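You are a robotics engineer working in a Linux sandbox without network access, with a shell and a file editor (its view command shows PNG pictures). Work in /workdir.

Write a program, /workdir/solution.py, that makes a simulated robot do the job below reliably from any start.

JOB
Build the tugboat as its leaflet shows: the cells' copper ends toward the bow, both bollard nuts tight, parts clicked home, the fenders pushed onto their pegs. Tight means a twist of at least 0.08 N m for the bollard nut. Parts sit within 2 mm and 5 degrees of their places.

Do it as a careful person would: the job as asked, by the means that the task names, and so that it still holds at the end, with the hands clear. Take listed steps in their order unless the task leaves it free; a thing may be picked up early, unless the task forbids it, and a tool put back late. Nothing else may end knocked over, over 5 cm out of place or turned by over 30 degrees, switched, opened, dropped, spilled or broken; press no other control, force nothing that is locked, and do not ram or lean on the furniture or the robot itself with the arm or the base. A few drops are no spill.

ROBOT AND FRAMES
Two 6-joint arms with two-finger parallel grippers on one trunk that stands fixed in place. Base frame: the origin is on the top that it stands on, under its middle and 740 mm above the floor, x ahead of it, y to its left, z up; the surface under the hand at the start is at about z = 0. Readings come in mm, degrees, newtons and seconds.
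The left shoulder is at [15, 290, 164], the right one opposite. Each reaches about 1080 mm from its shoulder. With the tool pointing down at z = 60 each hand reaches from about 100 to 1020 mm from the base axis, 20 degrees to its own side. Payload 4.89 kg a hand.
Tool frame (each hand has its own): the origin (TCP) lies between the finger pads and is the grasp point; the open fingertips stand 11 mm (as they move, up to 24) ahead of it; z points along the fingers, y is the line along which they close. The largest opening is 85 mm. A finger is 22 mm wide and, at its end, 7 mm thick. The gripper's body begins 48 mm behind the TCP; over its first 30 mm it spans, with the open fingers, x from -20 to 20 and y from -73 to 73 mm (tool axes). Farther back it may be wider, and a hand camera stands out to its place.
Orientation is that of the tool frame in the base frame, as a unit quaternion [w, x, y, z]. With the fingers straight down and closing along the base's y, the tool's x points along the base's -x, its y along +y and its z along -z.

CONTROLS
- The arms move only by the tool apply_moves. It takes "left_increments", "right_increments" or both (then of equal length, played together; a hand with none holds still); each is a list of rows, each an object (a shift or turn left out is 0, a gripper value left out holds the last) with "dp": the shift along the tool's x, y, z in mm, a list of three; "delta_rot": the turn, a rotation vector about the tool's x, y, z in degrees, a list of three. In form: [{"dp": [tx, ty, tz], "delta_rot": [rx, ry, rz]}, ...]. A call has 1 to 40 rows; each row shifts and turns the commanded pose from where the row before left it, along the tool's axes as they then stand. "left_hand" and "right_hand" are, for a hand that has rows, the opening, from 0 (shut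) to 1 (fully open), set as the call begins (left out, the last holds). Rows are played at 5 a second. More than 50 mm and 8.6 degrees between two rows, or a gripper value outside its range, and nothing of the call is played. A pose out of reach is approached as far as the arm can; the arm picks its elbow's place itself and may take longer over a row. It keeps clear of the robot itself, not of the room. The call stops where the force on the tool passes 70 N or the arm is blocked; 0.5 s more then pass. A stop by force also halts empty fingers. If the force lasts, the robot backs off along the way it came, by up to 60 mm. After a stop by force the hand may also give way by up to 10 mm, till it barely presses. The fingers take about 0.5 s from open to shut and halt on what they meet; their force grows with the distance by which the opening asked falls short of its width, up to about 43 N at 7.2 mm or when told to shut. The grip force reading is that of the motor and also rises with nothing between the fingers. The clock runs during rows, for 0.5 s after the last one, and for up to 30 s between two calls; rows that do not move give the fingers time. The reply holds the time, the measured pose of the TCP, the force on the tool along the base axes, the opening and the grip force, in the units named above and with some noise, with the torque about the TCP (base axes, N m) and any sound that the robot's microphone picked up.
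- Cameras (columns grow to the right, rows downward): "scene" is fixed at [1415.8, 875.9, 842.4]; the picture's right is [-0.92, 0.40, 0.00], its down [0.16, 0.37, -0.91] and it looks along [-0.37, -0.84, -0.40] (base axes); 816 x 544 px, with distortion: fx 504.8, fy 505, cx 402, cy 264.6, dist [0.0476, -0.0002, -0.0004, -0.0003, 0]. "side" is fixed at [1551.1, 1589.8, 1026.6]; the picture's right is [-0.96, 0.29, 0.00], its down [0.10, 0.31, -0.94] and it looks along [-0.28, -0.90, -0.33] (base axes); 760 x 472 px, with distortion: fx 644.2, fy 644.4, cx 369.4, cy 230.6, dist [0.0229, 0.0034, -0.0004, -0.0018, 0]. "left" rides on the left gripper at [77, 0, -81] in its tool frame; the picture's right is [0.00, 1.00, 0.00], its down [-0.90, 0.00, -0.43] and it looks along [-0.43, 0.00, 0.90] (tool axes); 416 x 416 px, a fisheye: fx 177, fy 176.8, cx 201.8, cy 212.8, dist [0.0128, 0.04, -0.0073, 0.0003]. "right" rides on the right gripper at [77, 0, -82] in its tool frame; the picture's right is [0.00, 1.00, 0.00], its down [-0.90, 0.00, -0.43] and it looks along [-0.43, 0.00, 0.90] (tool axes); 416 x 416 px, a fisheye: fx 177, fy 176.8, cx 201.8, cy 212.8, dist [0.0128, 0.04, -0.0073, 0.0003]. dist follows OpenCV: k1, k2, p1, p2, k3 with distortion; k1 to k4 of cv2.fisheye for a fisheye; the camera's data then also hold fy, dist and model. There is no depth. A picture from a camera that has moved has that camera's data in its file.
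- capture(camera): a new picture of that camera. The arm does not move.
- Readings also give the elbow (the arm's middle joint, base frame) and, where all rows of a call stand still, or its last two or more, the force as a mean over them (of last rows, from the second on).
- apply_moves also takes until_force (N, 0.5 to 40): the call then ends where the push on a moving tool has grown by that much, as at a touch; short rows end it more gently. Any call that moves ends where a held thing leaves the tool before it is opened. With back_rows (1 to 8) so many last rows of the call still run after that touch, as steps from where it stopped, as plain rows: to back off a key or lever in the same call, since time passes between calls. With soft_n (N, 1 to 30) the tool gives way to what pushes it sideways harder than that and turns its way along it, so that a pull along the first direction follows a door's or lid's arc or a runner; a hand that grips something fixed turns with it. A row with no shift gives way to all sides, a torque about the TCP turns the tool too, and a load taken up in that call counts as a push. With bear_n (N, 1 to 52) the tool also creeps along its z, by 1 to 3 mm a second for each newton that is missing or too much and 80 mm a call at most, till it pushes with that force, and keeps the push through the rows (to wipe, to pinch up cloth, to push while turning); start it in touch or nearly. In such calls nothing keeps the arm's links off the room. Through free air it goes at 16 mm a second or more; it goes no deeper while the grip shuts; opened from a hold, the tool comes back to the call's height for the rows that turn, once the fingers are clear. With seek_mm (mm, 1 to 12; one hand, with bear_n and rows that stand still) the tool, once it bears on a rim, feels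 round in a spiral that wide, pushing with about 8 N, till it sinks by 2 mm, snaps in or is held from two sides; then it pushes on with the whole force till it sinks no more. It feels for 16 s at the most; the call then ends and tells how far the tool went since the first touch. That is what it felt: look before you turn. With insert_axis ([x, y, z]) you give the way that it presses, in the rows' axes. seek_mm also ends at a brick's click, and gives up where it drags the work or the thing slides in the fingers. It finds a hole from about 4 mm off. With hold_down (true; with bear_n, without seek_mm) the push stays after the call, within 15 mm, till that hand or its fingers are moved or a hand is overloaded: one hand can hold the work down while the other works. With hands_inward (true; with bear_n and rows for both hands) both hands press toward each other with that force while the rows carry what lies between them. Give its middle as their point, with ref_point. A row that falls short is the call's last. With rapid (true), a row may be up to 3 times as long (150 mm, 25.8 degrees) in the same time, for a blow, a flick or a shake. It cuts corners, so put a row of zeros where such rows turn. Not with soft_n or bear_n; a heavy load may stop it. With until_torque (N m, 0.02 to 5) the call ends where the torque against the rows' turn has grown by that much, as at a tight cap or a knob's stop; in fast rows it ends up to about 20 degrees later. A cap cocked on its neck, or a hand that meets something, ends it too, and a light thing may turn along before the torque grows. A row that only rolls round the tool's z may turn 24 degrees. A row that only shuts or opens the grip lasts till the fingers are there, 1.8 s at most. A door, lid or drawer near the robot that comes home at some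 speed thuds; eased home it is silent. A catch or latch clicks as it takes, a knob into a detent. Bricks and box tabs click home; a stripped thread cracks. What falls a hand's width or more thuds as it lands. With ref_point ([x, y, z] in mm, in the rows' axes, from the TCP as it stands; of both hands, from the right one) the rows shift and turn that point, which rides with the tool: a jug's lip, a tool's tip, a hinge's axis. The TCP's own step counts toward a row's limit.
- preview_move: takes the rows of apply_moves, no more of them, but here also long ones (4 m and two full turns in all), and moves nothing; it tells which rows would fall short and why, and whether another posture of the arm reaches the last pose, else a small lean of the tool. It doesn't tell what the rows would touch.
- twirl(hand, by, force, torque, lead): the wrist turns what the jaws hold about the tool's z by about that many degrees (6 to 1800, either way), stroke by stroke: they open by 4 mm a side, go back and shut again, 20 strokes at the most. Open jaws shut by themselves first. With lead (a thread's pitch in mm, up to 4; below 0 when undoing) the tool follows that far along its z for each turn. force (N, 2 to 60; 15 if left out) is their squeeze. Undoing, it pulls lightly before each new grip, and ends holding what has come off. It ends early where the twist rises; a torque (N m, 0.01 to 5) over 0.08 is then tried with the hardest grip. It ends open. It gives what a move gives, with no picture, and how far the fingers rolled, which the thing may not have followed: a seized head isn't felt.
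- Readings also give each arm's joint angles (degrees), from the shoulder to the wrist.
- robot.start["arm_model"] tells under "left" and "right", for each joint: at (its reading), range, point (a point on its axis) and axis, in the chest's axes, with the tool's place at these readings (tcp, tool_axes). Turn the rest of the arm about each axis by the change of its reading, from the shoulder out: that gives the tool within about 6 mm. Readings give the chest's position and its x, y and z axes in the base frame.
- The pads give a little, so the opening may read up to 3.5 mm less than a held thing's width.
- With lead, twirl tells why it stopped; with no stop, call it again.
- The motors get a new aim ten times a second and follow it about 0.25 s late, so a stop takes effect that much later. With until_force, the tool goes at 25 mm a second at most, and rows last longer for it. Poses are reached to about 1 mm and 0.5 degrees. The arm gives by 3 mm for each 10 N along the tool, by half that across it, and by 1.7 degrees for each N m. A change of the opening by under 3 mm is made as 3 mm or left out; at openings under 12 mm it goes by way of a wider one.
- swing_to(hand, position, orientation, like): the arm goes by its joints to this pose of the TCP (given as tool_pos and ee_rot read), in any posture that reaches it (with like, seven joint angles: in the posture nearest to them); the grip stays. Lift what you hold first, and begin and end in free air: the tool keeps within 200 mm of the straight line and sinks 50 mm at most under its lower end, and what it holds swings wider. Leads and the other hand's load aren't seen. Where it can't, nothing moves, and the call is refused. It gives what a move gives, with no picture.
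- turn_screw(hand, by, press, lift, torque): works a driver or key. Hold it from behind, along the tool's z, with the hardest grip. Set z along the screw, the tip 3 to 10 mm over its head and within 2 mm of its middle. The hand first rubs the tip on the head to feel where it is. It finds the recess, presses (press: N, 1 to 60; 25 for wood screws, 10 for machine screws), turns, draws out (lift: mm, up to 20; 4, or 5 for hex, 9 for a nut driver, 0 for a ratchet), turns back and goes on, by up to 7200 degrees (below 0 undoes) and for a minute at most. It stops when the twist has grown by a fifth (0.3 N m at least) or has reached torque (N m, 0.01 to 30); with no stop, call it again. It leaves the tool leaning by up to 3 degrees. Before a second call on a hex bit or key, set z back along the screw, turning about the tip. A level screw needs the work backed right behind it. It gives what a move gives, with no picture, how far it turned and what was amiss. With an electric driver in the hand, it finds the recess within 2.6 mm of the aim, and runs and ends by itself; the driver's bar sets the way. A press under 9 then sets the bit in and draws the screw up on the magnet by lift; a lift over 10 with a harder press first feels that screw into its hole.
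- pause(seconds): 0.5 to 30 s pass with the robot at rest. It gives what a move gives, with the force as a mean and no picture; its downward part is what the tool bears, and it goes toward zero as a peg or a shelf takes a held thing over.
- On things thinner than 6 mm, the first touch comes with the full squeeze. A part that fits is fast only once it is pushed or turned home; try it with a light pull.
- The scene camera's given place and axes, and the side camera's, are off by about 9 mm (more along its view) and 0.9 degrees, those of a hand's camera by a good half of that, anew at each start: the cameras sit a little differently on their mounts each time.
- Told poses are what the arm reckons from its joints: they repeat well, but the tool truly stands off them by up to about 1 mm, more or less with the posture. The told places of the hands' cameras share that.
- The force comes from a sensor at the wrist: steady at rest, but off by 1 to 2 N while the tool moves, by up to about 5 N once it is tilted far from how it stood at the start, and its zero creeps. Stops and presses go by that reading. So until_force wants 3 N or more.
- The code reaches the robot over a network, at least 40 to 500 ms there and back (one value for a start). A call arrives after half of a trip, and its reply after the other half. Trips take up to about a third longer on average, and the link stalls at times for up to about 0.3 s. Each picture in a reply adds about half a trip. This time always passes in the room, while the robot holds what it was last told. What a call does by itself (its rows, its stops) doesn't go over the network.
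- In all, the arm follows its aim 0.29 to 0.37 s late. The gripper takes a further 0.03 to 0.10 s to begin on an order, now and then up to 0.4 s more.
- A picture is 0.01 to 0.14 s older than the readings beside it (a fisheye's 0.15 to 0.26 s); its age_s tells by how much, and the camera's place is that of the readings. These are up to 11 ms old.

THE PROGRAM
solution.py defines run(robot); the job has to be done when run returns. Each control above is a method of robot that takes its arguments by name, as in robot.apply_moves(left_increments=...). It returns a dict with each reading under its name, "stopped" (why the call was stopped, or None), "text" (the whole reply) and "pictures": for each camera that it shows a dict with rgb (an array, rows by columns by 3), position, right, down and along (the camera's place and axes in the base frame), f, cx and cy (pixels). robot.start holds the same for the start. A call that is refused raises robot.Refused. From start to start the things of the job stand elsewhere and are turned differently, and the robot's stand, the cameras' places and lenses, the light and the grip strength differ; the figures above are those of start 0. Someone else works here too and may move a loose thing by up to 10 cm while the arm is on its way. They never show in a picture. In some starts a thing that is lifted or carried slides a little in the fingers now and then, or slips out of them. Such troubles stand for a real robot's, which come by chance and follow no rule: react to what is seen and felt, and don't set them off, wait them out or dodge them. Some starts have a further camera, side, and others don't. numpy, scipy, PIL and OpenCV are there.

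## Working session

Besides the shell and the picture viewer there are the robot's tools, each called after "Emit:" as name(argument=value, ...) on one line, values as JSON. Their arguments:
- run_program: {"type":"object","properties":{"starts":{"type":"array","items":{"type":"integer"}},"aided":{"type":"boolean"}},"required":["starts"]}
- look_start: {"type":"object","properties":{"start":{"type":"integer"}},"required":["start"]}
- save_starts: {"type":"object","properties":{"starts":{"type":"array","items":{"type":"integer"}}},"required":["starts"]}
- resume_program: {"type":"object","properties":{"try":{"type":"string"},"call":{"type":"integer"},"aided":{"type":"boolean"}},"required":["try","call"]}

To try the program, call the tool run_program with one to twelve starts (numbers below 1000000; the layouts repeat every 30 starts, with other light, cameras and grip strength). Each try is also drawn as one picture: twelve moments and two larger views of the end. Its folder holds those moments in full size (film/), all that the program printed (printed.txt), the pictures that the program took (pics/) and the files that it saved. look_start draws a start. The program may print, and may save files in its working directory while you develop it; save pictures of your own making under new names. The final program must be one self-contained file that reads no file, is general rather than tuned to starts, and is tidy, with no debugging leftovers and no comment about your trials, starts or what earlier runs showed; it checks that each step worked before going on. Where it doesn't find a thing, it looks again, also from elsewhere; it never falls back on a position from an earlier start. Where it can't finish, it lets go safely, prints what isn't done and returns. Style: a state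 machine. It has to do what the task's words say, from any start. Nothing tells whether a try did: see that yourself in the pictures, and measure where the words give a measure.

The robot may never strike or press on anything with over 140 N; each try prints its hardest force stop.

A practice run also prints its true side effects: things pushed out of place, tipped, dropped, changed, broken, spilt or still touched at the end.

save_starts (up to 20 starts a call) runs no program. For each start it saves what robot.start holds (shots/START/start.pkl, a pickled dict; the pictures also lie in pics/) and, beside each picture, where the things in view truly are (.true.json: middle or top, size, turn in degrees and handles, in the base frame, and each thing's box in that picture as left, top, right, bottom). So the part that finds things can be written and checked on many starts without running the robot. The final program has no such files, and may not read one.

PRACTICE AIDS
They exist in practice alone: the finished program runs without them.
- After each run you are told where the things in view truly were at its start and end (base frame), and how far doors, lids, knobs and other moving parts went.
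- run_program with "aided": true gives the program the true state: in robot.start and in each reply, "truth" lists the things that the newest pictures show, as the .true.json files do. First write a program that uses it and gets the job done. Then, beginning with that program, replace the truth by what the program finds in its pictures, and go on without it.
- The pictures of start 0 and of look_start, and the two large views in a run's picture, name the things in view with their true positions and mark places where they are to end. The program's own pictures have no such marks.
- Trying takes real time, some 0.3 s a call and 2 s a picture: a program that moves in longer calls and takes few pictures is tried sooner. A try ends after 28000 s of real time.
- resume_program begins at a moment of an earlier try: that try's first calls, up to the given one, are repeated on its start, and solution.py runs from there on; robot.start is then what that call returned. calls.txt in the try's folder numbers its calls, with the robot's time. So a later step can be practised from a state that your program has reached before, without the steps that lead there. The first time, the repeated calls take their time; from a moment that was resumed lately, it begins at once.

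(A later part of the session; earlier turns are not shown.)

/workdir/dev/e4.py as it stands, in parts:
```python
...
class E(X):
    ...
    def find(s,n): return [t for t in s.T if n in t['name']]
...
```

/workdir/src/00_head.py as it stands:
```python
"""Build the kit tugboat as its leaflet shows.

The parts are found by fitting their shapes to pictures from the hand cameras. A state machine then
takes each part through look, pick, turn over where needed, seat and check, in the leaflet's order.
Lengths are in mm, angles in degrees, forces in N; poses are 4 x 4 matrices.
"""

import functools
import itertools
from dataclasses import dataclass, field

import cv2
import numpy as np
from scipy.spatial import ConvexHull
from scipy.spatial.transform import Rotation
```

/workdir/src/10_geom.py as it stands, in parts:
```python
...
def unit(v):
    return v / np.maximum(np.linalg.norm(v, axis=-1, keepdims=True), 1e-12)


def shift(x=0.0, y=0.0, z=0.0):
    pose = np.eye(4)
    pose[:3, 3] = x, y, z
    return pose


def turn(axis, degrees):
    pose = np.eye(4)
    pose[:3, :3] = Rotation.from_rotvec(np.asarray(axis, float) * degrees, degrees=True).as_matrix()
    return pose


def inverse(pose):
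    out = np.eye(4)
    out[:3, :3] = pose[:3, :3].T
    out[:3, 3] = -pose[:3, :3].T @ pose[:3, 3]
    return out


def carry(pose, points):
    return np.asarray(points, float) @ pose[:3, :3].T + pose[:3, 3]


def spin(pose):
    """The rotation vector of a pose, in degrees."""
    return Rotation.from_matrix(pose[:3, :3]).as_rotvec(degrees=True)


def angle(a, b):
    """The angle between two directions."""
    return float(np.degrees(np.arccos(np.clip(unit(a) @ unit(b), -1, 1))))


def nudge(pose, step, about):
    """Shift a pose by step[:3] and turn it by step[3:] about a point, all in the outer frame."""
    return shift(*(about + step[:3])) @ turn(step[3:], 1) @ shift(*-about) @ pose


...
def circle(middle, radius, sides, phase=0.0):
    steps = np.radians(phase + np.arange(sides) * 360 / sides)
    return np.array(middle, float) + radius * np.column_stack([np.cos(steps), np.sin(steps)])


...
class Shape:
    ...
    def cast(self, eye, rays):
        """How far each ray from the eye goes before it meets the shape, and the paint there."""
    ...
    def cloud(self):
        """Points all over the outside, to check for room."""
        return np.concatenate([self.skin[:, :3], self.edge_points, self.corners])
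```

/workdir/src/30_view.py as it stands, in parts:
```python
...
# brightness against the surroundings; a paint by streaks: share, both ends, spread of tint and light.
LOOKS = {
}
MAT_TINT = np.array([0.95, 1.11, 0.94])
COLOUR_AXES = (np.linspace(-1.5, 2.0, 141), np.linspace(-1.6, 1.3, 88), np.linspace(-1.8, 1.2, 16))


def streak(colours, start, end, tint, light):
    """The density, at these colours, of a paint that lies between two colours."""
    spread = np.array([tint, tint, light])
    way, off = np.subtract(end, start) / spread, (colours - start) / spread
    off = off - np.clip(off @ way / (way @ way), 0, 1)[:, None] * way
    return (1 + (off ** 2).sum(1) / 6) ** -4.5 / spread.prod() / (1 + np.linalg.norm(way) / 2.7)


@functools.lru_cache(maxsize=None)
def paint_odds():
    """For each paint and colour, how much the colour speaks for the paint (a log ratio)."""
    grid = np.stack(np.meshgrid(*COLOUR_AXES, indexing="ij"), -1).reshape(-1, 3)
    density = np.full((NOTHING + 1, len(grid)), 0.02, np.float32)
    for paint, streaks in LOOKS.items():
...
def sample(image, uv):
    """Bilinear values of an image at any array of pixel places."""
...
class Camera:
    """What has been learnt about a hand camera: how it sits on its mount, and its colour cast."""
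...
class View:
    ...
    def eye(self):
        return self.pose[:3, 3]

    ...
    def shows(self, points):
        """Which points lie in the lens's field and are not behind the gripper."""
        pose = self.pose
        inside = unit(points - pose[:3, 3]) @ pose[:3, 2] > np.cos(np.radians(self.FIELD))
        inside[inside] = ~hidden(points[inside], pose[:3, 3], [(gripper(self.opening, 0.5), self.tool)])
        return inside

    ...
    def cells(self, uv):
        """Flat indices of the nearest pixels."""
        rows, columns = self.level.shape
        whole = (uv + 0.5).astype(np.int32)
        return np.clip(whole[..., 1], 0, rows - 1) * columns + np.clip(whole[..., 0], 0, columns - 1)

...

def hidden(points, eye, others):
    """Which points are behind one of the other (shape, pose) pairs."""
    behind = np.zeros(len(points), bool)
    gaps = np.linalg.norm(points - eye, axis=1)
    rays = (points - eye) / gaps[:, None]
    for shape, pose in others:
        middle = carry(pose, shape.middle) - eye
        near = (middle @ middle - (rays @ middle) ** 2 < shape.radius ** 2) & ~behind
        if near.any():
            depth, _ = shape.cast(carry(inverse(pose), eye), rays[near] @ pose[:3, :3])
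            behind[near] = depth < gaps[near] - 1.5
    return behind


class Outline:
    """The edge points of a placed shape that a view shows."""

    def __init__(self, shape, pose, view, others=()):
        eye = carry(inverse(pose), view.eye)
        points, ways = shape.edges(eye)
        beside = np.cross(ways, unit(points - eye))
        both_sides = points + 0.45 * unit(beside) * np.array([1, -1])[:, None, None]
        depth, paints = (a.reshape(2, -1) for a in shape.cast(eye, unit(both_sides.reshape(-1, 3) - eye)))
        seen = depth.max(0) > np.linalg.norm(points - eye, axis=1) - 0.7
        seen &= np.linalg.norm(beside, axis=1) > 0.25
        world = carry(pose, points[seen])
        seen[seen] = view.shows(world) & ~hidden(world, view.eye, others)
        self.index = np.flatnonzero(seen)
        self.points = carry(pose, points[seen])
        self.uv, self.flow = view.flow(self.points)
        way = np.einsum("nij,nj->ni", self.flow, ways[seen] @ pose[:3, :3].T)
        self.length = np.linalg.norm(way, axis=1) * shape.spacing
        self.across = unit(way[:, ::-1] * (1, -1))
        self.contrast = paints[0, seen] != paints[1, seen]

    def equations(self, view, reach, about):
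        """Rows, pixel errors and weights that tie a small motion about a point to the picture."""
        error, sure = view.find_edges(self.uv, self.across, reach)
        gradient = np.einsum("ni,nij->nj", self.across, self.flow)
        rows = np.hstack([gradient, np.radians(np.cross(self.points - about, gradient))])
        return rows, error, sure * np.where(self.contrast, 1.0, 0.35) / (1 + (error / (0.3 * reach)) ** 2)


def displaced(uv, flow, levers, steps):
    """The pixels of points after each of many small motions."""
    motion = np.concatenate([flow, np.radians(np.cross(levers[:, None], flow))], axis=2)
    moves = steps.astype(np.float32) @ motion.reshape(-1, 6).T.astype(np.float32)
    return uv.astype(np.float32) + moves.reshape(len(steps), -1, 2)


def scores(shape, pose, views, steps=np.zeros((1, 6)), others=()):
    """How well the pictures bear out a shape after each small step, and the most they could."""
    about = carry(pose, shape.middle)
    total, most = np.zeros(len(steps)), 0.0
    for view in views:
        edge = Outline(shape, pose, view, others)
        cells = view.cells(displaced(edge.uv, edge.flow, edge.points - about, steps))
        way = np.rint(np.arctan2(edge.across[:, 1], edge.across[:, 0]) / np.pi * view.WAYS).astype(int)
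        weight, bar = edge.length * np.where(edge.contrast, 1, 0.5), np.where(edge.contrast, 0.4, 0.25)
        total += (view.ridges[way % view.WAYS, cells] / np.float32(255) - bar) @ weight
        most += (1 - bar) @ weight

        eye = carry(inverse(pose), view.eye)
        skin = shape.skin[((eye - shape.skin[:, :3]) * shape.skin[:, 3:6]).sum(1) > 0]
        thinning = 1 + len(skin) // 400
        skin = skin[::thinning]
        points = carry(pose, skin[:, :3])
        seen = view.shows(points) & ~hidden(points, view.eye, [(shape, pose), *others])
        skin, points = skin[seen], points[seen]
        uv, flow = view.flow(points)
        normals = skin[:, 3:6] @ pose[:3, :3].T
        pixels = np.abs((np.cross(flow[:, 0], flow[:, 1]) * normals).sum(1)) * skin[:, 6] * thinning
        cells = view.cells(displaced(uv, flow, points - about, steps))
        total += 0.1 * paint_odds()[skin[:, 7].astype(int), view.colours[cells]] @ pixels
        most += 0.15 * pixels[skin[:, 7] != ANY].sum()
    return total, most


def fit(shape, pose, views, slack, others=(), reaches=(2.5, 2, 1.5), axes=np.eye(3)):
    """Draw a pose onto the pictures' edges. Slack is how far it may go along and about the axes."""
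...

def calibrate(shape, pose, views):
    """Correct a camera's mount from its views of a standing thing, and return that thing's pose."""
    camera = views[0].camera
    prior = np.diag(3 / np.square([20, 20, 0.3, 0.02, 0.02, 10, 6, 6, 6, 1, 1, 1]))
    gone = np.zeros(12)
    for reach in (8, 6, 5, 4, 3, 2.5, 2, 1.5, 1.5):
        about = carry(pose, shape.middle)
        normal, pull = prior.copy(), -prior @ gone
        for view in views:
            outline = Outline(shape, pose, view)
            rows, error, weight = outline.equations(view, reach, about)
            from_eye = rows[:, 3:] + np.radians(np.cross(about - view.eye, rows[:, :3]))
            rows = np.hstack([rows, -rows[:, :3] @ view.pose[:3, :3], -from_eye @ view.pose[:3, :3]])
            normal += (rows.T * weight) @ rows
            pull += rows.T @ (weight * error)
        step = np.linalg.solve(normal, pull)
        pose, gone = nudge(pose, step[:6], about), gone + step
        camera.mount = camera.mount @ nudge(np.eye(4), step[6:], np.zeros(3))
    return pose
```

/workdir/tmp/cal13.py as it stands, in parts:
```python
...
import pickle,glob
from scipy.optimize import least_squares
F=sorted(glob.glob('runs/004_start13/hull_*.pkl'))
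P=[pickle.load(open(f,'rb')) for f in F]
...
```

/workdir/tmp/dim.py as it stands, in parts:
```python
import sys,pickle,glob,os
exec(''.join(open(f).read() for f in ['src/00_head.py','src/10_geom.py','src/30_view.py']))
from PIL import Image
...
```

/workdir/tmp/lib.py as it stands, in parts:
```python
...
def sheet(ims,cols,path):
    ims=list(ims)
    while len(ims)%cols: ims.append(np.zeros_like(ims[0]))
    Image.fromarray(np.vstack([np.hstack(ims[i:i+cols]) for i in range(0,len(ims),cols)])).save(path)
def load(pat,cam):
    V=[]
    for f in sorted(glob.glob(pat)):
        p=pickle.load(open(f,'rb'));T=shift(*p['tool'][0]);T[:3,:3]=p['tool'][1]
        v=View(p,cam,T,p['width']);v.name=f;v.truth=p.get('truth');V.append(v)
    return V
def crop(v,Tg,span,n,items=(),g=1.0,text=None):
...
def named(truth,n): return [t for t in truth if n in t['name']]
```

```bash
cd /workdir && python - <<'E'
s=open('src/30_view.py').read()
s=s.replace('''LOOKS = {
}''','''LOOKS = {
    MAT: [(1, (-0.14, 0.09, -0.05), (-0.16, 0.09, 0.05), 0.018, 0.12)],
    BENCH: [(1, (-0.01, 0.04, -0.05), (-0.02, 0.02, 0.08), 0.017, 0.12)],
    WHITE: [(0.5, (-0.01, 0, 0.3), (0.01, 0.05, 0.6), 0.025, 0.2),
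            (0.5, (0.06, 0.12, 0.3), (-0.05, 0.12, -0.3), 0.03, 0.2)],
    BLACK: [(0.7, (0.06, 0.07, -1.1), (0.02, 0.03, -0.5), 0.025, 0.35),
            (0.3, (-0.07, 0.08, -1.4), (-0.03, 0.07, -0.3), 0.08, 0.2)],
    YELLOW: [(1, (0, 0.35, 0.3), (0.32, 1.11, -0.2), 0.045, 0.32)],
    RED: [(1, (0.33, 0.22, -0.1), (1.37, 0.66, -0.12), 0.04, 0.3)],
    GREEN: [(1, (-0.3, 0.15, -0.09), (-0.75, 0.22, -0.35), 0.055, 0.3)],
    COPPER: [(1, (0.08, 0.28, -0.1), (0.64, 0.92, -0.36), 0.057, 0.33)],
    TAN: [(0.15, (-0.01, 0.01, 0.1), (0.04, 0.21, 0.2), 0.025, 0.2),
          (0.85, (-0.04, 0.17, 0.2), (0.35, 0.6, -0.05), 0.03, 0.25)],
    STEEL: [(0.4, (0, 0, 0.6), (0.05, 0.1, 0), 0.03, 0.25),
            (0.6, (-0.19, 0.09, -0.65), (0.03, 0.05, -0.2), 0.035, 0.25)],
    BLUE: [(1, (-0.03, -0.2, 0.3), (-0.5, -1.17, -0.54), 0.045, 0.35)],
    CREAM: [(1, (-0.01, 0.04, 0.45), (0.02, 0.22, -0.3), 0.04, 0.2)],
    GREY: [(1, (0.01, 0.02, 0.35), (0.02, 0.04, -0.1), 0.025, 0.25)],
}''')
a=s.index('def calibrate(')
s=s[:a]+'''def climb(shape, pose, views, spread, others=(), rounds=5, cost=None):
    """Search round a pose, ever more finely, for the one that the pictures bear out best."""
    dice = np.random.default_rng(0)
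    for level in range(rounds):
        steps = dice.normal(size=(400, 6)) * (dice.random((400, 6)) < 0.7) * spread * 0.65 ** level
        steps[0] = 0
        total, most = scores(shape, pose, views, steps, others)
        if cost:
            total = total - most * cost(pose, steps)
        best = steps[np.argsort(-total)[:8]]
        alike = np.abs(best - best[0]) <= 1.5 * np.asarray(spread) * 0.65 ** level
        pose = nudge(pose, best[alike.all(1)].mean(0), carry(pose, shape.middle))
    return pose


def calibrate(shape, pose, views):
    """Correct a camera's mount from its views of a standing thing, and return that thing's pose."""
    camera, about = views[0].camera, carry(pose, shape.middle)
    slack = np.array([20, 20, 0.3, 0.02, 0.02, 10, 6, 6, 6, 1, 1, 1])
    marks = shape.corners[::20]
    seen = [climb(shape, pose, [view], [8, 8, 5, 1, 1, 1.5], rounds=7) for view in views]
    pixels = np.array([view.pixels(carry(place, marks)) for view, place in zip(views, seen)])

    def misses(step):
        camera.mount = nudge(np.eye(4), step[6:], np.zeros(3))
        points = carry(nudge(pose, step[:6], about), marks)
        return np.append(np.array([view.pixels(points) for view in views]) - pixels, step / slack)

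    gone = least_squares(misses, np.zeros(12), loss="soft_l1", x_scale=slack).x
    misses(gone)
    pose = nudge(pose, gone[:6], about)
    prior = np.diag(3 / slack ** 2)
    for reach in (4, 3, 2.5, 2, 2, 1.5, 1.5):
        about = carry(pose, shape.middle)
        normal, pull = prior.copy(), -prior @ gone
        for view in views:
            rows, error, weight = Outline(shape, pose, view).equations(view, reach, about)
            from_eye = rows[:, 3:] + np.radians(np.cross(about - view.eye, rows[:, :3]))
            rows = np.hstack([rows, -rows[:, :3] @ view.pose[:3, :3], -from_eye @ view.pose[:3, :3]])
            normal += (rows.T * weight) @ rows
            pull += rows.T @ (weight * error)
        step = np.linalg.solve(normal, pull)
        pose, gone = nudge(pose, step[:6], about), gone + step
        camera.mount = camera.mount @ nudge(np.eye(4), step[6:], np.zeros(3))
    return pose
'''
open('src/30_view.py','w').write(s)
s=open('src/00_head.py').read()
s=s.replace('from scipy.spatial import ConvexHull','from scipy.optimize import least_squares\nfrom scipy.spatial import ConvexHull')
open('src/00_head.py','w').write(s)
E
cat > tmp/cal.py <<'E'
exec(open('tmp/lib.py').read())
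M=pickle.load(open('tmp/mounts.pkl','rb'));out={}
for s in (1,6,7,9,15,17):
  for h in 'lr':
    t=time.time();cam=Camera();V=load(f'runs/005_start{s}/c{h}*.pkl',cam)
    d=named([x for v in V for x in v.truth],'deck')[0]['centre']
    H=calibrate(HULL.shape,shift(d[0]-152+3,d[1]-4,9)@turn(EZ,91),V)
    res=[]
    for v in V:
        r,e,w=Outline(HULL.shape,H,v).equations(v,2,H[:3,3]);f=fit(HULL.shape,H,[v],[3,3,.01,.001,.001,2])
        res.append(np.linalg.norm(f[:3,3]-H[:3,3]))
    tot,most=scores(HULL.shape,H,V)
    print(s,h,H[:3,3]-[d[0]-152,d[1],9],spin(H)[2].round(2),cam.mount[:3,3],spin(cam.mount),np.array(res),(tot/most).round(2),round(time.time()-t,1));out[s,h]=(cam.mount,H)
pickle.dump(out,open('tmp/mounts2.pkl','wb'))
E
python tmp/cal.py
```

```text
1 l [-0.36  0.52 -0.04] 90.03 [ 0.33 -0.12  0.13] [-0.05 -0.26 -0.56] [0.09 0.11 0.08 0.11 0.04 0.22 0.36] [1.18] 4.5
1 r [-0.24 -0.38  0.24] 90.04 [ 1.68 -2.22 -4.39] [-0.01  0.14 -0.78] [0.05 0.17 0.08 0.23 0.32 0.3  0.44] [1.25] 4.3
6 l [ 0.72 -0.38  0.08] 89.9 [13.06 -1.17  2.89] [-0.01  0.04 -0.32] [0.06 0.1  0.05 0.39 0.32 0.07 0.38] [1.2] 4.5
6 r [0.27 0.97 0.14] 90.0 [-0.94  5.96 -3.29] [-0.34  0.22  0.2 ] [0.15 0.12 0.15 0.3  0.3  0.15 0.75] [1.21] 4.6
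7 l [-0.56  0.51 -0.22] 90.04 [-2.2  -1.44 -8.45] [-0.05  0.17 -0.35] [0.21 0.1  0.5  0.23 0.26 0.27 0.7 ] [1.23] 4.6
7 r [0.46 0.31 0.24] 90.04 [-3.37  3.66 -1.41] [-0.04 -0.   -0.45] [0.28 0.28 0.04 0.23 0.31 0.02 0.39] [1.23] 4.6
9 l [-0.06 -0.15  0.04] 89.89 [-3.02 -3.18  3.64] [0.08 0.27 0.02] [0.03 0.03 0.04 0.03 0.2  0.12 0.43] [1.13] 4.5
9 r [ 0.16 -0.21  0.15] 89.84 [ 2.91 -1.93  3.91] [-0.2   0.05 -0.1 ] [0.09 0.21 0.08 0.07 0.15 0.11 0.65] [1.23] 4.6
15 l [ 0.22 -0.45 -0.02] 89.86 [-8.57 -7.36  8.89] [-0.02 -0.   -0.36] [0.21 0.19 0.04 0.01 0.28 0.03 0.24] [1.23] 4.1
15 r [-0.19  1.11  0.34] 89.79 [0.28 3.01 0.85] [ 0.13  0.18 -0.38] [0.19 0.34 0.47 0.27 0.15 0.21 0.64] [1.23] 4.5
17 l [-0.65  0.34 -0.07] 90.0 [ 1.74  3.66 -7.09] [-0.01  0.36 -0.21] [0.26 0.16 0.13 0.16 0.21 0.12 0.96] [1.19] 4.2
17 r [-0.58 -0.32  0.38] 90.04 [-2.28 -3.33 -7.35] [-0.06  0.42  0.16] [0.12 0.51 0.12 0.13 0.03 0.03 0.54] [1.22] 4.4
```

```bash
cd /workdir && python - <<'E'
s=open('src/30_view.py').read()
a=s.index('def hidden(');b=s.index('class Outline')
s=s[:a]+'''def sight(points, eye, others):
    """Looking at each point, how far beyond it the first (shape, pose) pair is met, and its paint."""
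    gaps = np.linalg.norm(points - eye, axis=1)
    rays = (points - eye) / gaps[:, None]
    depths, paints = np.full(len(points), np.inf), np.full(len(points), NOTHING)
    for shape, pose in others:
        middle = carry(pose, shape.middle) - eye
        near = np.flatnonzero(middle @ middle - (rays @ middle) ** 2 < shape.radius ** 2)
        if len(near):
            depth, paint = shape.cast(carry(inverse(pose), eye), rays[near] @ pose[:3, :3])
            first = depth < depths[near]
            depths[near[first]], paints[near[first]] = depth[first], paint[first]
    return depths - gaps, paints


def hidden(points, eye, others):
    return sight(points, eye, others)[0] < -1.5


'''+s[b:]
s=s.replace('''        seen = view.shows(points) & ~hidden(points, view.eye, [(shape, pose), *others])
        skin, points = skin[seen], points[seen]
''','''        beyond, behind = sight(points, view.eye, others)
        seen = (beyond > -1.5) & view.shows(points) & ~hidden(points, view.eye, [(shape, pose)])
        skin, points, behind = skin[seen], points[seen], behind[seen]
''')
s=s.replace('''        cells = view.cells(displaced(uv, flow, points - about, steps))
        total += 0.1 * paint_odds()[skin[:, 7].astype(int), view.colours[cells]] @ pixels
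        most += 0.15 * pixels[skin[:, 7] != ANY].sum()
''','''        pixels[skin[:, 7] == ANY] = 0
        colours = view.colours[view.cells(displaced(uv, flow, points - about, steps))]
        odds = paint_odds()[skin[:, 7].astype(int), colours] - np.maximum(paint_odds()[behind, colours], 0)
        total += 0.1 * odds @ pixels
        most += 0.2 * pixels.sum()
''')
open('src/30_view.py','w').write(s)
E
cat > src/40_find.py <<'E'

# ---------------------------------------------------------------------------------------------
# Finding things
# ---------------------------------------------------------------------------------------------

GRID = 3.0
SURE = 0.3


def ground(points, others):
    """The level of whatever is uppermost at each point's place on the bench."""
    feet = points * (1, 1, 0)
    beyond, _ = sight(feet, feet.mean(0) + 2e4 * EZ, others)
    return np.maximum(-beyond, 0)


def mismatch(kind, a, b):
    """The angle between two poses of a part, leaving out the turns that don't change it."""
    twins = [a] + [a @ twin for twin in kind.twins]
    if kind.round:
        return min(angle(twin[:3, 2], b[:3, 2]) for twin in twins)
    return min(np.linalg.norm(spin(inverse(twin) @ b)) for twin in twins)


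def resting(kind, down, yaw):
    """The pose of a part that lies on a level surface with its middle over the origin."""
    axis = np.cross(down, -EZ)
    tip = turn(unit(axis) if axis.any() else EX, angle(np.array(down, float), -EZ))
    pose = turn(EZ, yaw) @ tip @ shift(*-kind.shape.middle)
    return shift(z=-carry(pose, kind.shape.corners)[:, 2].min()) @ pose


@functools.lru_cache(maxsize=None)
def restings(kind):
    poses = []
    for down, yaw in itertools.product(kind.downs, range(0, 360, 30)):
        pose = resting(kind, down, yaw)
        if all(mismatch(kind, pose, other) > 12 for other in poses):
            poses.append(pose)
    return poses


def unrest(kind, others):
    """A cost for steps from a pose that leave a part afloat, sunk in or leaning for no reason."""
    def cost(pose, steps):
        points = carry(pose, kind.shape.cloud[::1 + len(kind.shape.cloud) // 250])
        levels = ground(points, others)
        turns = np.radians(steps[:, 3:])
        rise = steps[:, 2:3] + turns @ np.cross(points - carry(pose, kind.shape.middle), EZ).T
        gap = (points[:, 2] - levels + rise).min(1) / 3
        downs = unit(np.cross(turns, EZ) - EZ) @ pose[:3, :3]
        if kind.round:
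            downs = np.column_stack([np.hypot(downs[:, 0], downs[:, 1]), 0 * gap, downs[:, 2]])
        known = unit(np.array(kind.downs, float))
        known = np.vstack([known, *(carry(twin, known) for twin in kind.twins)])
        lean = np.linalg.norm(downs[:, None] - known, axis=2).min(1) / (0.6 if np.ptp(levels) > 3 else 0.12)
        return 0.15 * gap ** 2 / (1 + gap ** 2) + 0.12 * lean ** 2 / (1 + lean ** 2)
    return cost


def nearest(views, point, count):
    """The views that show a point, the closest first."""
    showing = [view for view in views if view.shows(point[None])[0]]
    return sorted(showing, key=lambda view: np.linalg.norm(view.eye - point))[:count]


class Patch:
    """A stretch of the bench, and the colours that some views show just over it."""

    def __init__(self, views, middle, half, others, above=9.0):
        ticks = [np.arange(m - h, m + h + 1, GRID) for m, h in zip(middle, half)]
        self.size = tuple(map(len, ticks))
        self.points = np.array(list(itertools.product(*ticks, [0.0])))
        self.points[:, 2] = ground(self.points, others)
        self.views, self.samples = views, []
        over = self.points + above * EZ
        for view in views:
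            seen = np.flatnonzero(view.shows(over))
            weight = (200 / np.linalg.norm(over[seen] - view.eye, axis=1)) ** 4
            self.samples.append((seen, weight, view.colours[view.cells(view.pixels(over[seen]))]))

    def spots(self, kind, count, others, ceiling):
        """The likeliest places for a kind of part, on surfaces no higher than the ceiling."""
        skin = kind.shape.skin
        odds = paint_odds()[[p for p in range(ANY) if skin[skin[:, 7] == p, 6].sum() > 0.1 * skin[:, 6].sum()]]
        total, weights = np.zeros(len(self.points)), np.full(len(self.points), 0.05)
        for seen, weight, colours in self.samples:
            total[seen] += weight * odds[:, colours].max(0)
            weights[seen] += weight
        merit = np.where(weights > 0.05, total / weights, -2.3)
        merit[ground(self.points, others) > ceiling] = -2.3
        merit = cv2.GaussianBlur(merit.reshape(self.size), (0, 0), 0.25 * kind.shape.radius / GRID).ravel()
        spots = []
        while len(spots) < count and merit.max() > -1.5:
            spots.append(self.points[merit.argmax()])
            merit[np.linalg.norm((self.points - spots[-1])[:, :2], axis=1) < max(kind.shape.radius, 18)] = -9
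        return spots


def rate(kind, pose, views, others):
    """What the pictures say for a part that lies so, and that as a share of the most they could."""
    total, most = scores(kind.shape, pose, views, others=others)
    total = total[0] - most * unrest(kind, others)(pose, np.zeros((1, 6)))[0]
    return total, total / (most + 20)


def polish(kind, pose, views, others, rough=1.0):
    spread = rough * np.array([2.5, 2.5, 2.5, 8, 8, 8]) * np.repeat([1, min(1, 25 / kind.shape.radius)], 3)
    return climb(kind.shape, pose, views, spread, others, cost=unrest(kind, others))


def identify(kind, spot, views, others, kept=4):
    """The pose in which a part best explains the pictures of a spot, with its rating."""
    reach = 6 + 0.25 * kind.shape.radius
    ticks = np.linspace(-reach, reach, 9)
    steps = np.array(list(itertools.product(ticks, ticks, (0,), (0,), (0,), (-10, 0, 10))))
    around = spot + np.insert(circle((0, 0), 0.6 * kind.shape.radius, 8), 2, 0, axis=1)
    levels = np.unique(np.round(np.quantile(ground(around, others), (0.15, 0.85)) / 4.5) * 4.5)
    trials = []
    for rest, level in itertools.product(restings(kind), levels):
        pose = shift(*spot[:2], level) @ rest
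        total, _ = scores(kind.shape, pose, views[:3], steps, others)
        trials.append((total.max(), nudge(pose, steps[total.argmax()], carry(pose, kind.shape.middle))))
    picked = []
    for _, pose in sorted(trials, key=lambda trial: -trial[0]):
        if len(picked) < kept and all(mismatch(kind, pose, other) > 25 for other in picked):
            picked.append(pose)
    poses = [polish(kind, pose, views, others) for pose in picked]
    pose = polish(kind, max(poses, key=lambda p: rate(kind, p, views, others)[0]), views, others, 0.6)
    return *rate(kind, pose, views, others), pose


def search(kind, patch, count, others, ceiling=16.0):
    """The poses of up to so many parts of a kind on a patch."""
    finds = []
    for spot in patch.spots(kind, count + 3, others, ceiling):
        views = nearest(patch.views, spot, 4)
        if len(views) > 1 and sum(share > 2 * SURE for share, _ in finds) < count:
            finds.append(identify(kind, spot, views, others)[1:])
    poses = []
    for share, pose in sorted(finds, key=lambda find: -find[0]):
        apart = [np.linalg.norm((pose - other)[:3, 3]) > 12 for other in poses]
        if share > SURE and len(poses) < count and all(apart):
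            poses.append(pose)
    return poses


def balance(views, mat):
    """Learn a camera's colour cast from the green of the mat."""
    points = carry(mat, [(x, y, 0) for x in range(-140, 141, 10) for y in range(-300, 301, 10)])
    colours = np.concatenate([sample(view.smooth, view.pixels(points[view.shows(points)])) for view in views])
    tints = colours / (colours.mean(1, keepdims=True) + 1)
    tint = np.median(tints, axis=0)
    tint = np.median(tints[np.linalg.norm(tints - tint, axis=1) < 0.1], axis=0)
    views[0].camera.cast = tint / tint.mean() / MAT_TINT
    for view in views:
        vars(view).pop("colours", None)
E
cat > tmp/det.py <<'E'
exec(open('tmp/lib.py').read())
M=pickle.load(open('tmp/mounts2.pkl','rb'))
def work(s):
    V=[];t0=time.time()
    H=M[s,'l'][1];mat=shift(H[0,3]+62,H[1,3],9)
    for h in 'lr':
        v=load(f'runs/005_start{s}/s{h}*.pkl',Camera(M[s,h][0]));balance(v,mat);V+=v
    tr=list({(t['name'],tuple(t['centre'])):t for v in V for t in v.truth}.values())
    others=[(HULL.shape,H),(WORKMAT.shape,mat)]
    patch=Patch(V,mat[:2,3]+[20,0],(220,480),others);ims=[];out=[]
    for k in PARTS:
        t=time.time();P=search(k,patch,k.count,others,22 if k is FENDER else 16)
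        for p in P:
            m=carry(p,k.shape.middle);vs=nearest(V,m,4);sc=rate(k,p,vs,others)
            c=[x for x in tr if x['name'].endswith(k.name)]
            e=min(c,key=lambda x:np.linalg.norm(x['centre']-m)) if c else None
            out.append(f"{k.name[:6]} {sc[1]:.2f}"+(f" e{np.linalg.norm(e['centre']-m):.0f}" if e else ''))
            ims.append(np.vstack([crop(v,m,2.8*k.shape.radius,110,[(k.shape,p)] if i else [],text=None if i else f'{k.name[:6]} {sc[1]:.2f}') for i,v in enumerate([vs[0],vs[0]])]))
        if len(P)<k.count: out.append(f'MISSING {k.name}')
        others+=[(k.shape,p) for p in P]
    print(s,round(time.time()-t0),'; '.join(out),flush=True)
    while len(ims)<19: ims.append(ims[0]*0)
    return np.hstack(ims[1:5]+ims[7:])
from multiprocessing import Pool
cv2.setNumThreads(1)
with Pool(2) as p: sheet(p.map(work,[1,6,7,9,15,17]),1,'tmp/a.png')
E
OMP_NUM_THREADS=1 OPENBLAS_NUM_THREADS=1 python tmp/det.py
```

```text
1 26 deck 1.01 e2; cabin 0.60 e353; wheelh 0.81 e1; roof 0.80; smokes 0.65 e1; fender 0.73 e1; fender 0.71 e1; fender 0.70 e1; fender 0.69 e1; MISSING cell; winch 0.60 e1; MISSING mast; MISSING motor; stack  0.54; nut 0.55 e1; nut 0.52 e2; MISSING slug
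6 30 MISSING deck; cabin 0.37 e266; wheelh 0.50 e1; roof 0.83; MISSING smokestack; fender 0.71 e3; fender 0.69 e1; fender 0.65 e2; fender 0.62 e1; MISSING cell; winch 0.69 e1; MISSING mast; MISSING motor; stack  0.66; nut 0.76 e1; nut 0.57 e1; slug 0.45 e294; slug 0.39 e308
7 22 deck 1.13 e1; cabin 0.36 e266; wheelh 0.81 e0; roof 1.01; smokes 0.92 e1; fender 0.58 e1; fender 0.58 e1; fender 0.57 e2; fender 0.53 e1; MISSING cell; winch 0.74 e1; MISSING mast; motor 0.36 e373; stack  0.34; nut 0.75 e2; nut 0.60 e3; slug 0.64 e1; slug 0.46 e507
9 26 deck 1.05 e2; cabin 0.30 e0; wheelh 0.75 e1; roof 0.86; smokes 0.94 e0; fender 0.77 e1; fender 0.76 e1; fender 0.74 e1; fender 0.70 e1; MISSING cell; winch 0.66 e1; mast 0.71; MISSING motor; stack  0.44; nut 0.63 e1; nut 0.57 e1; slug 0.45 e1; slug 0.37 e263
15 28 deck 0.74 e2; MISSING cabin; wheelh 0.78 e1; roof 1.01; smokes 0.62 e1; fender 0.62 e1; fender 0.62 e495; fender 0.56 e2; fender 0.55 e2; MISSING cell; winch 0.53 e2; mast 0.61; motor 0.43 e1; MISSING stack ring; nut 0.57 e1; nut 0.42 e1; slug 0.45 e1; slug 0.41 e0
17 31 deck 0.99 e2; cabin 0.41 e0; wheelh 0.56 e1; roof 0.97; smokes 0.69 e0; fender 0.70 e1; fender 0.66 e1; fender 0.66 e2; fender 0.63 e2; MISSING cell; winch 0.61 e1; mast 0.55; MISSING motor; stack  0.53; nut 0.60 e1; nut 0.47 e0; slug 0.53 e1; slug 0.40 e1
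```

```bash
cd /workdir && cat > tmp/a.py <<'E'
exec(open('tmp/lib.py').read())
M=pickle.load(open('tmp/mounts2.pkl','rb'))
ims=[]
for s,ks in((1,(CELL,CABIN,MOTOR,SLUG)),(6,(DECK,STACK,CABIN,SLUG,MOTOR)),(7,(CABIN,MOTOR,SLUG,CELL))):
    V=[];H=M[s,'l'][1];mat=shift(H[0,3]+62,H[1,3],9)
    for h in 'lr':
        v=load(f'runs/005_start{s}/s{h}*.pkl',Camera(M[s,h][0]));balance(v,mat);V+=v
    tr=list({(t['name'],tuple(t['centre'])):t for v in V for t in v.truth}.values())
    others=[(HULL.shape,H),(WORKMAT.shape,mat)]
    patch=Patch(V,mat[:2,3]+[20,0],(220,480),others)
    for k in ks:
        sp=np.array(patch.spots(k,8,others,16))
        for t in [x for x in tr if x['name'].endswith(k.name)][:2]:
            c=np.array(t['centre'],float);d=np.linalg.norm((sp-c)[:,:2],axis=1)
            vs=nearest(V,c,4);a,b,p=identify(k,c,vs,others)
            print(s,k.name,'spot rank',d.argmin(),round(d.min()),'share',round(b,2),carry(p,k.shape.middle)-c,[round(rate(k,p,[v],others)[1],2) for v in vs])
            ims.append(np.vstack([crop(vs[0],c,3*k.shape.radius,110),crop(vs[0],c,3*k.shape.radius,110,[(k.shape,p)])]))
sheet(ims,10,'tmp/a.png')
E
python tmp/a.py
```

```text
1 cell spot rank 0 172 share 0.77 [-1.62 -0.97  0.53] [np.float64(0.71), np.float64(0.67), np.float64(0.73), np.float64(0.65)]
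1 cell spot rank 0 37 share 0.72 [-0.15 -1.03 -0.11] [np.float64(0.78), np.float64(0.61), np.float64(0.61), np.float64(0.48)]
1 cabin spot rank 6 24 share 0.46 [-0.75  0.4  -0.08] [np.float64(0.54), np.float64(0.35)]
1 motor spot rank 7 323 share 0.51 [ 0.39 -0.44  0.18] [np.float64(0.61), np.float64(0.37), np.float64(0.49), np.float64(0.45)]
1 slug spot rank 5 574 share 0.51 [ 0.09 -0.76 -0.15] [np.float64(0.38), np.float64(0.53), np.float64(0.49), np.float64(0.35)]
1 slug spot rank 5 659 share 0.58 [ 0.41 -0.79 -0.  ] [np.float64(0.63), np.float64(0.47), np.float64(0.66), np.float64(0.27)]
6 deck spot rank 1 7 share -0.26 [ 0.35 -2.36 -0.14] [np.float64(-0.35), np.float64(-0.23), np.float64(-0.23), np.float64(-0.19)]
6 smokestack spot rank 0 14 share 0.29 [ 0.39 -1.03 -0.28] [np.float64(-0.16), np.float64(0.96), np.float64(0.16), np.float64(0.26)]
6 cabin spot rank 0 31 share 0.22 [3.88 0.31 0.45] [np.float64(0.14), np.float64(0.29)]
6 slug spot rank 4 215 share 0.25 [ 0.82  0.04 -0.21] [np.float64(-0.03), np.float64(0.37), np.float64(0.21), np.float64(0.32)]
6 slug spot rank 4 292 share 0.22 [ 1.08  0.58 -0.93] [np.float64(-0.16), np.float64(0.26), np.float64(0.34), np.float64(0.33)]
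6 motor spot rank 3 387 share 0.31 [-0.23 -0.11  0.28] [np.float64(0.24), np.float64(0.16), np.float64(0.33), np.float64(0.52)]
7 cabin spot rank 4 29 share 0.56 [-0.35  0.35 -0.39] [np.float64(1.03), np.float64(0.4), np.float64(0.3), np.float64(0.51)]
7 motor spot rank 1 143 share 0.47 [ 1.68 -0.02 -0.58] [np.float64(0.39), np.float64(0.38), np.float64(0.54)]
7 slug spot rank 0 86 share 0.7 [ 0.93 -0.26 -0.33] [np.float64(0.6), np.float64(0.68), np.float64(0.56), np.float64(0.63)]
7 slug spot rank 0 3 share 0.64 [ 0.15 -0.63 -0.06] [np.float64(0.56), np.float64(0.51), np.float64(0.54), np.float64(0.61)]
7 cell spot rank 0 266 share 0.75 [ 0.54 -0.01  0.01] [np.float64(0.77), np.float64(0.64), np.float64(0.67), np.float64(0.64)]
7 cell spot rank 0 207 share 0.69 [1.   0.15 0.59] [np.float64(0.71), np.float64(0.66), np.float64(0.59), np.float64(0.57)]
```

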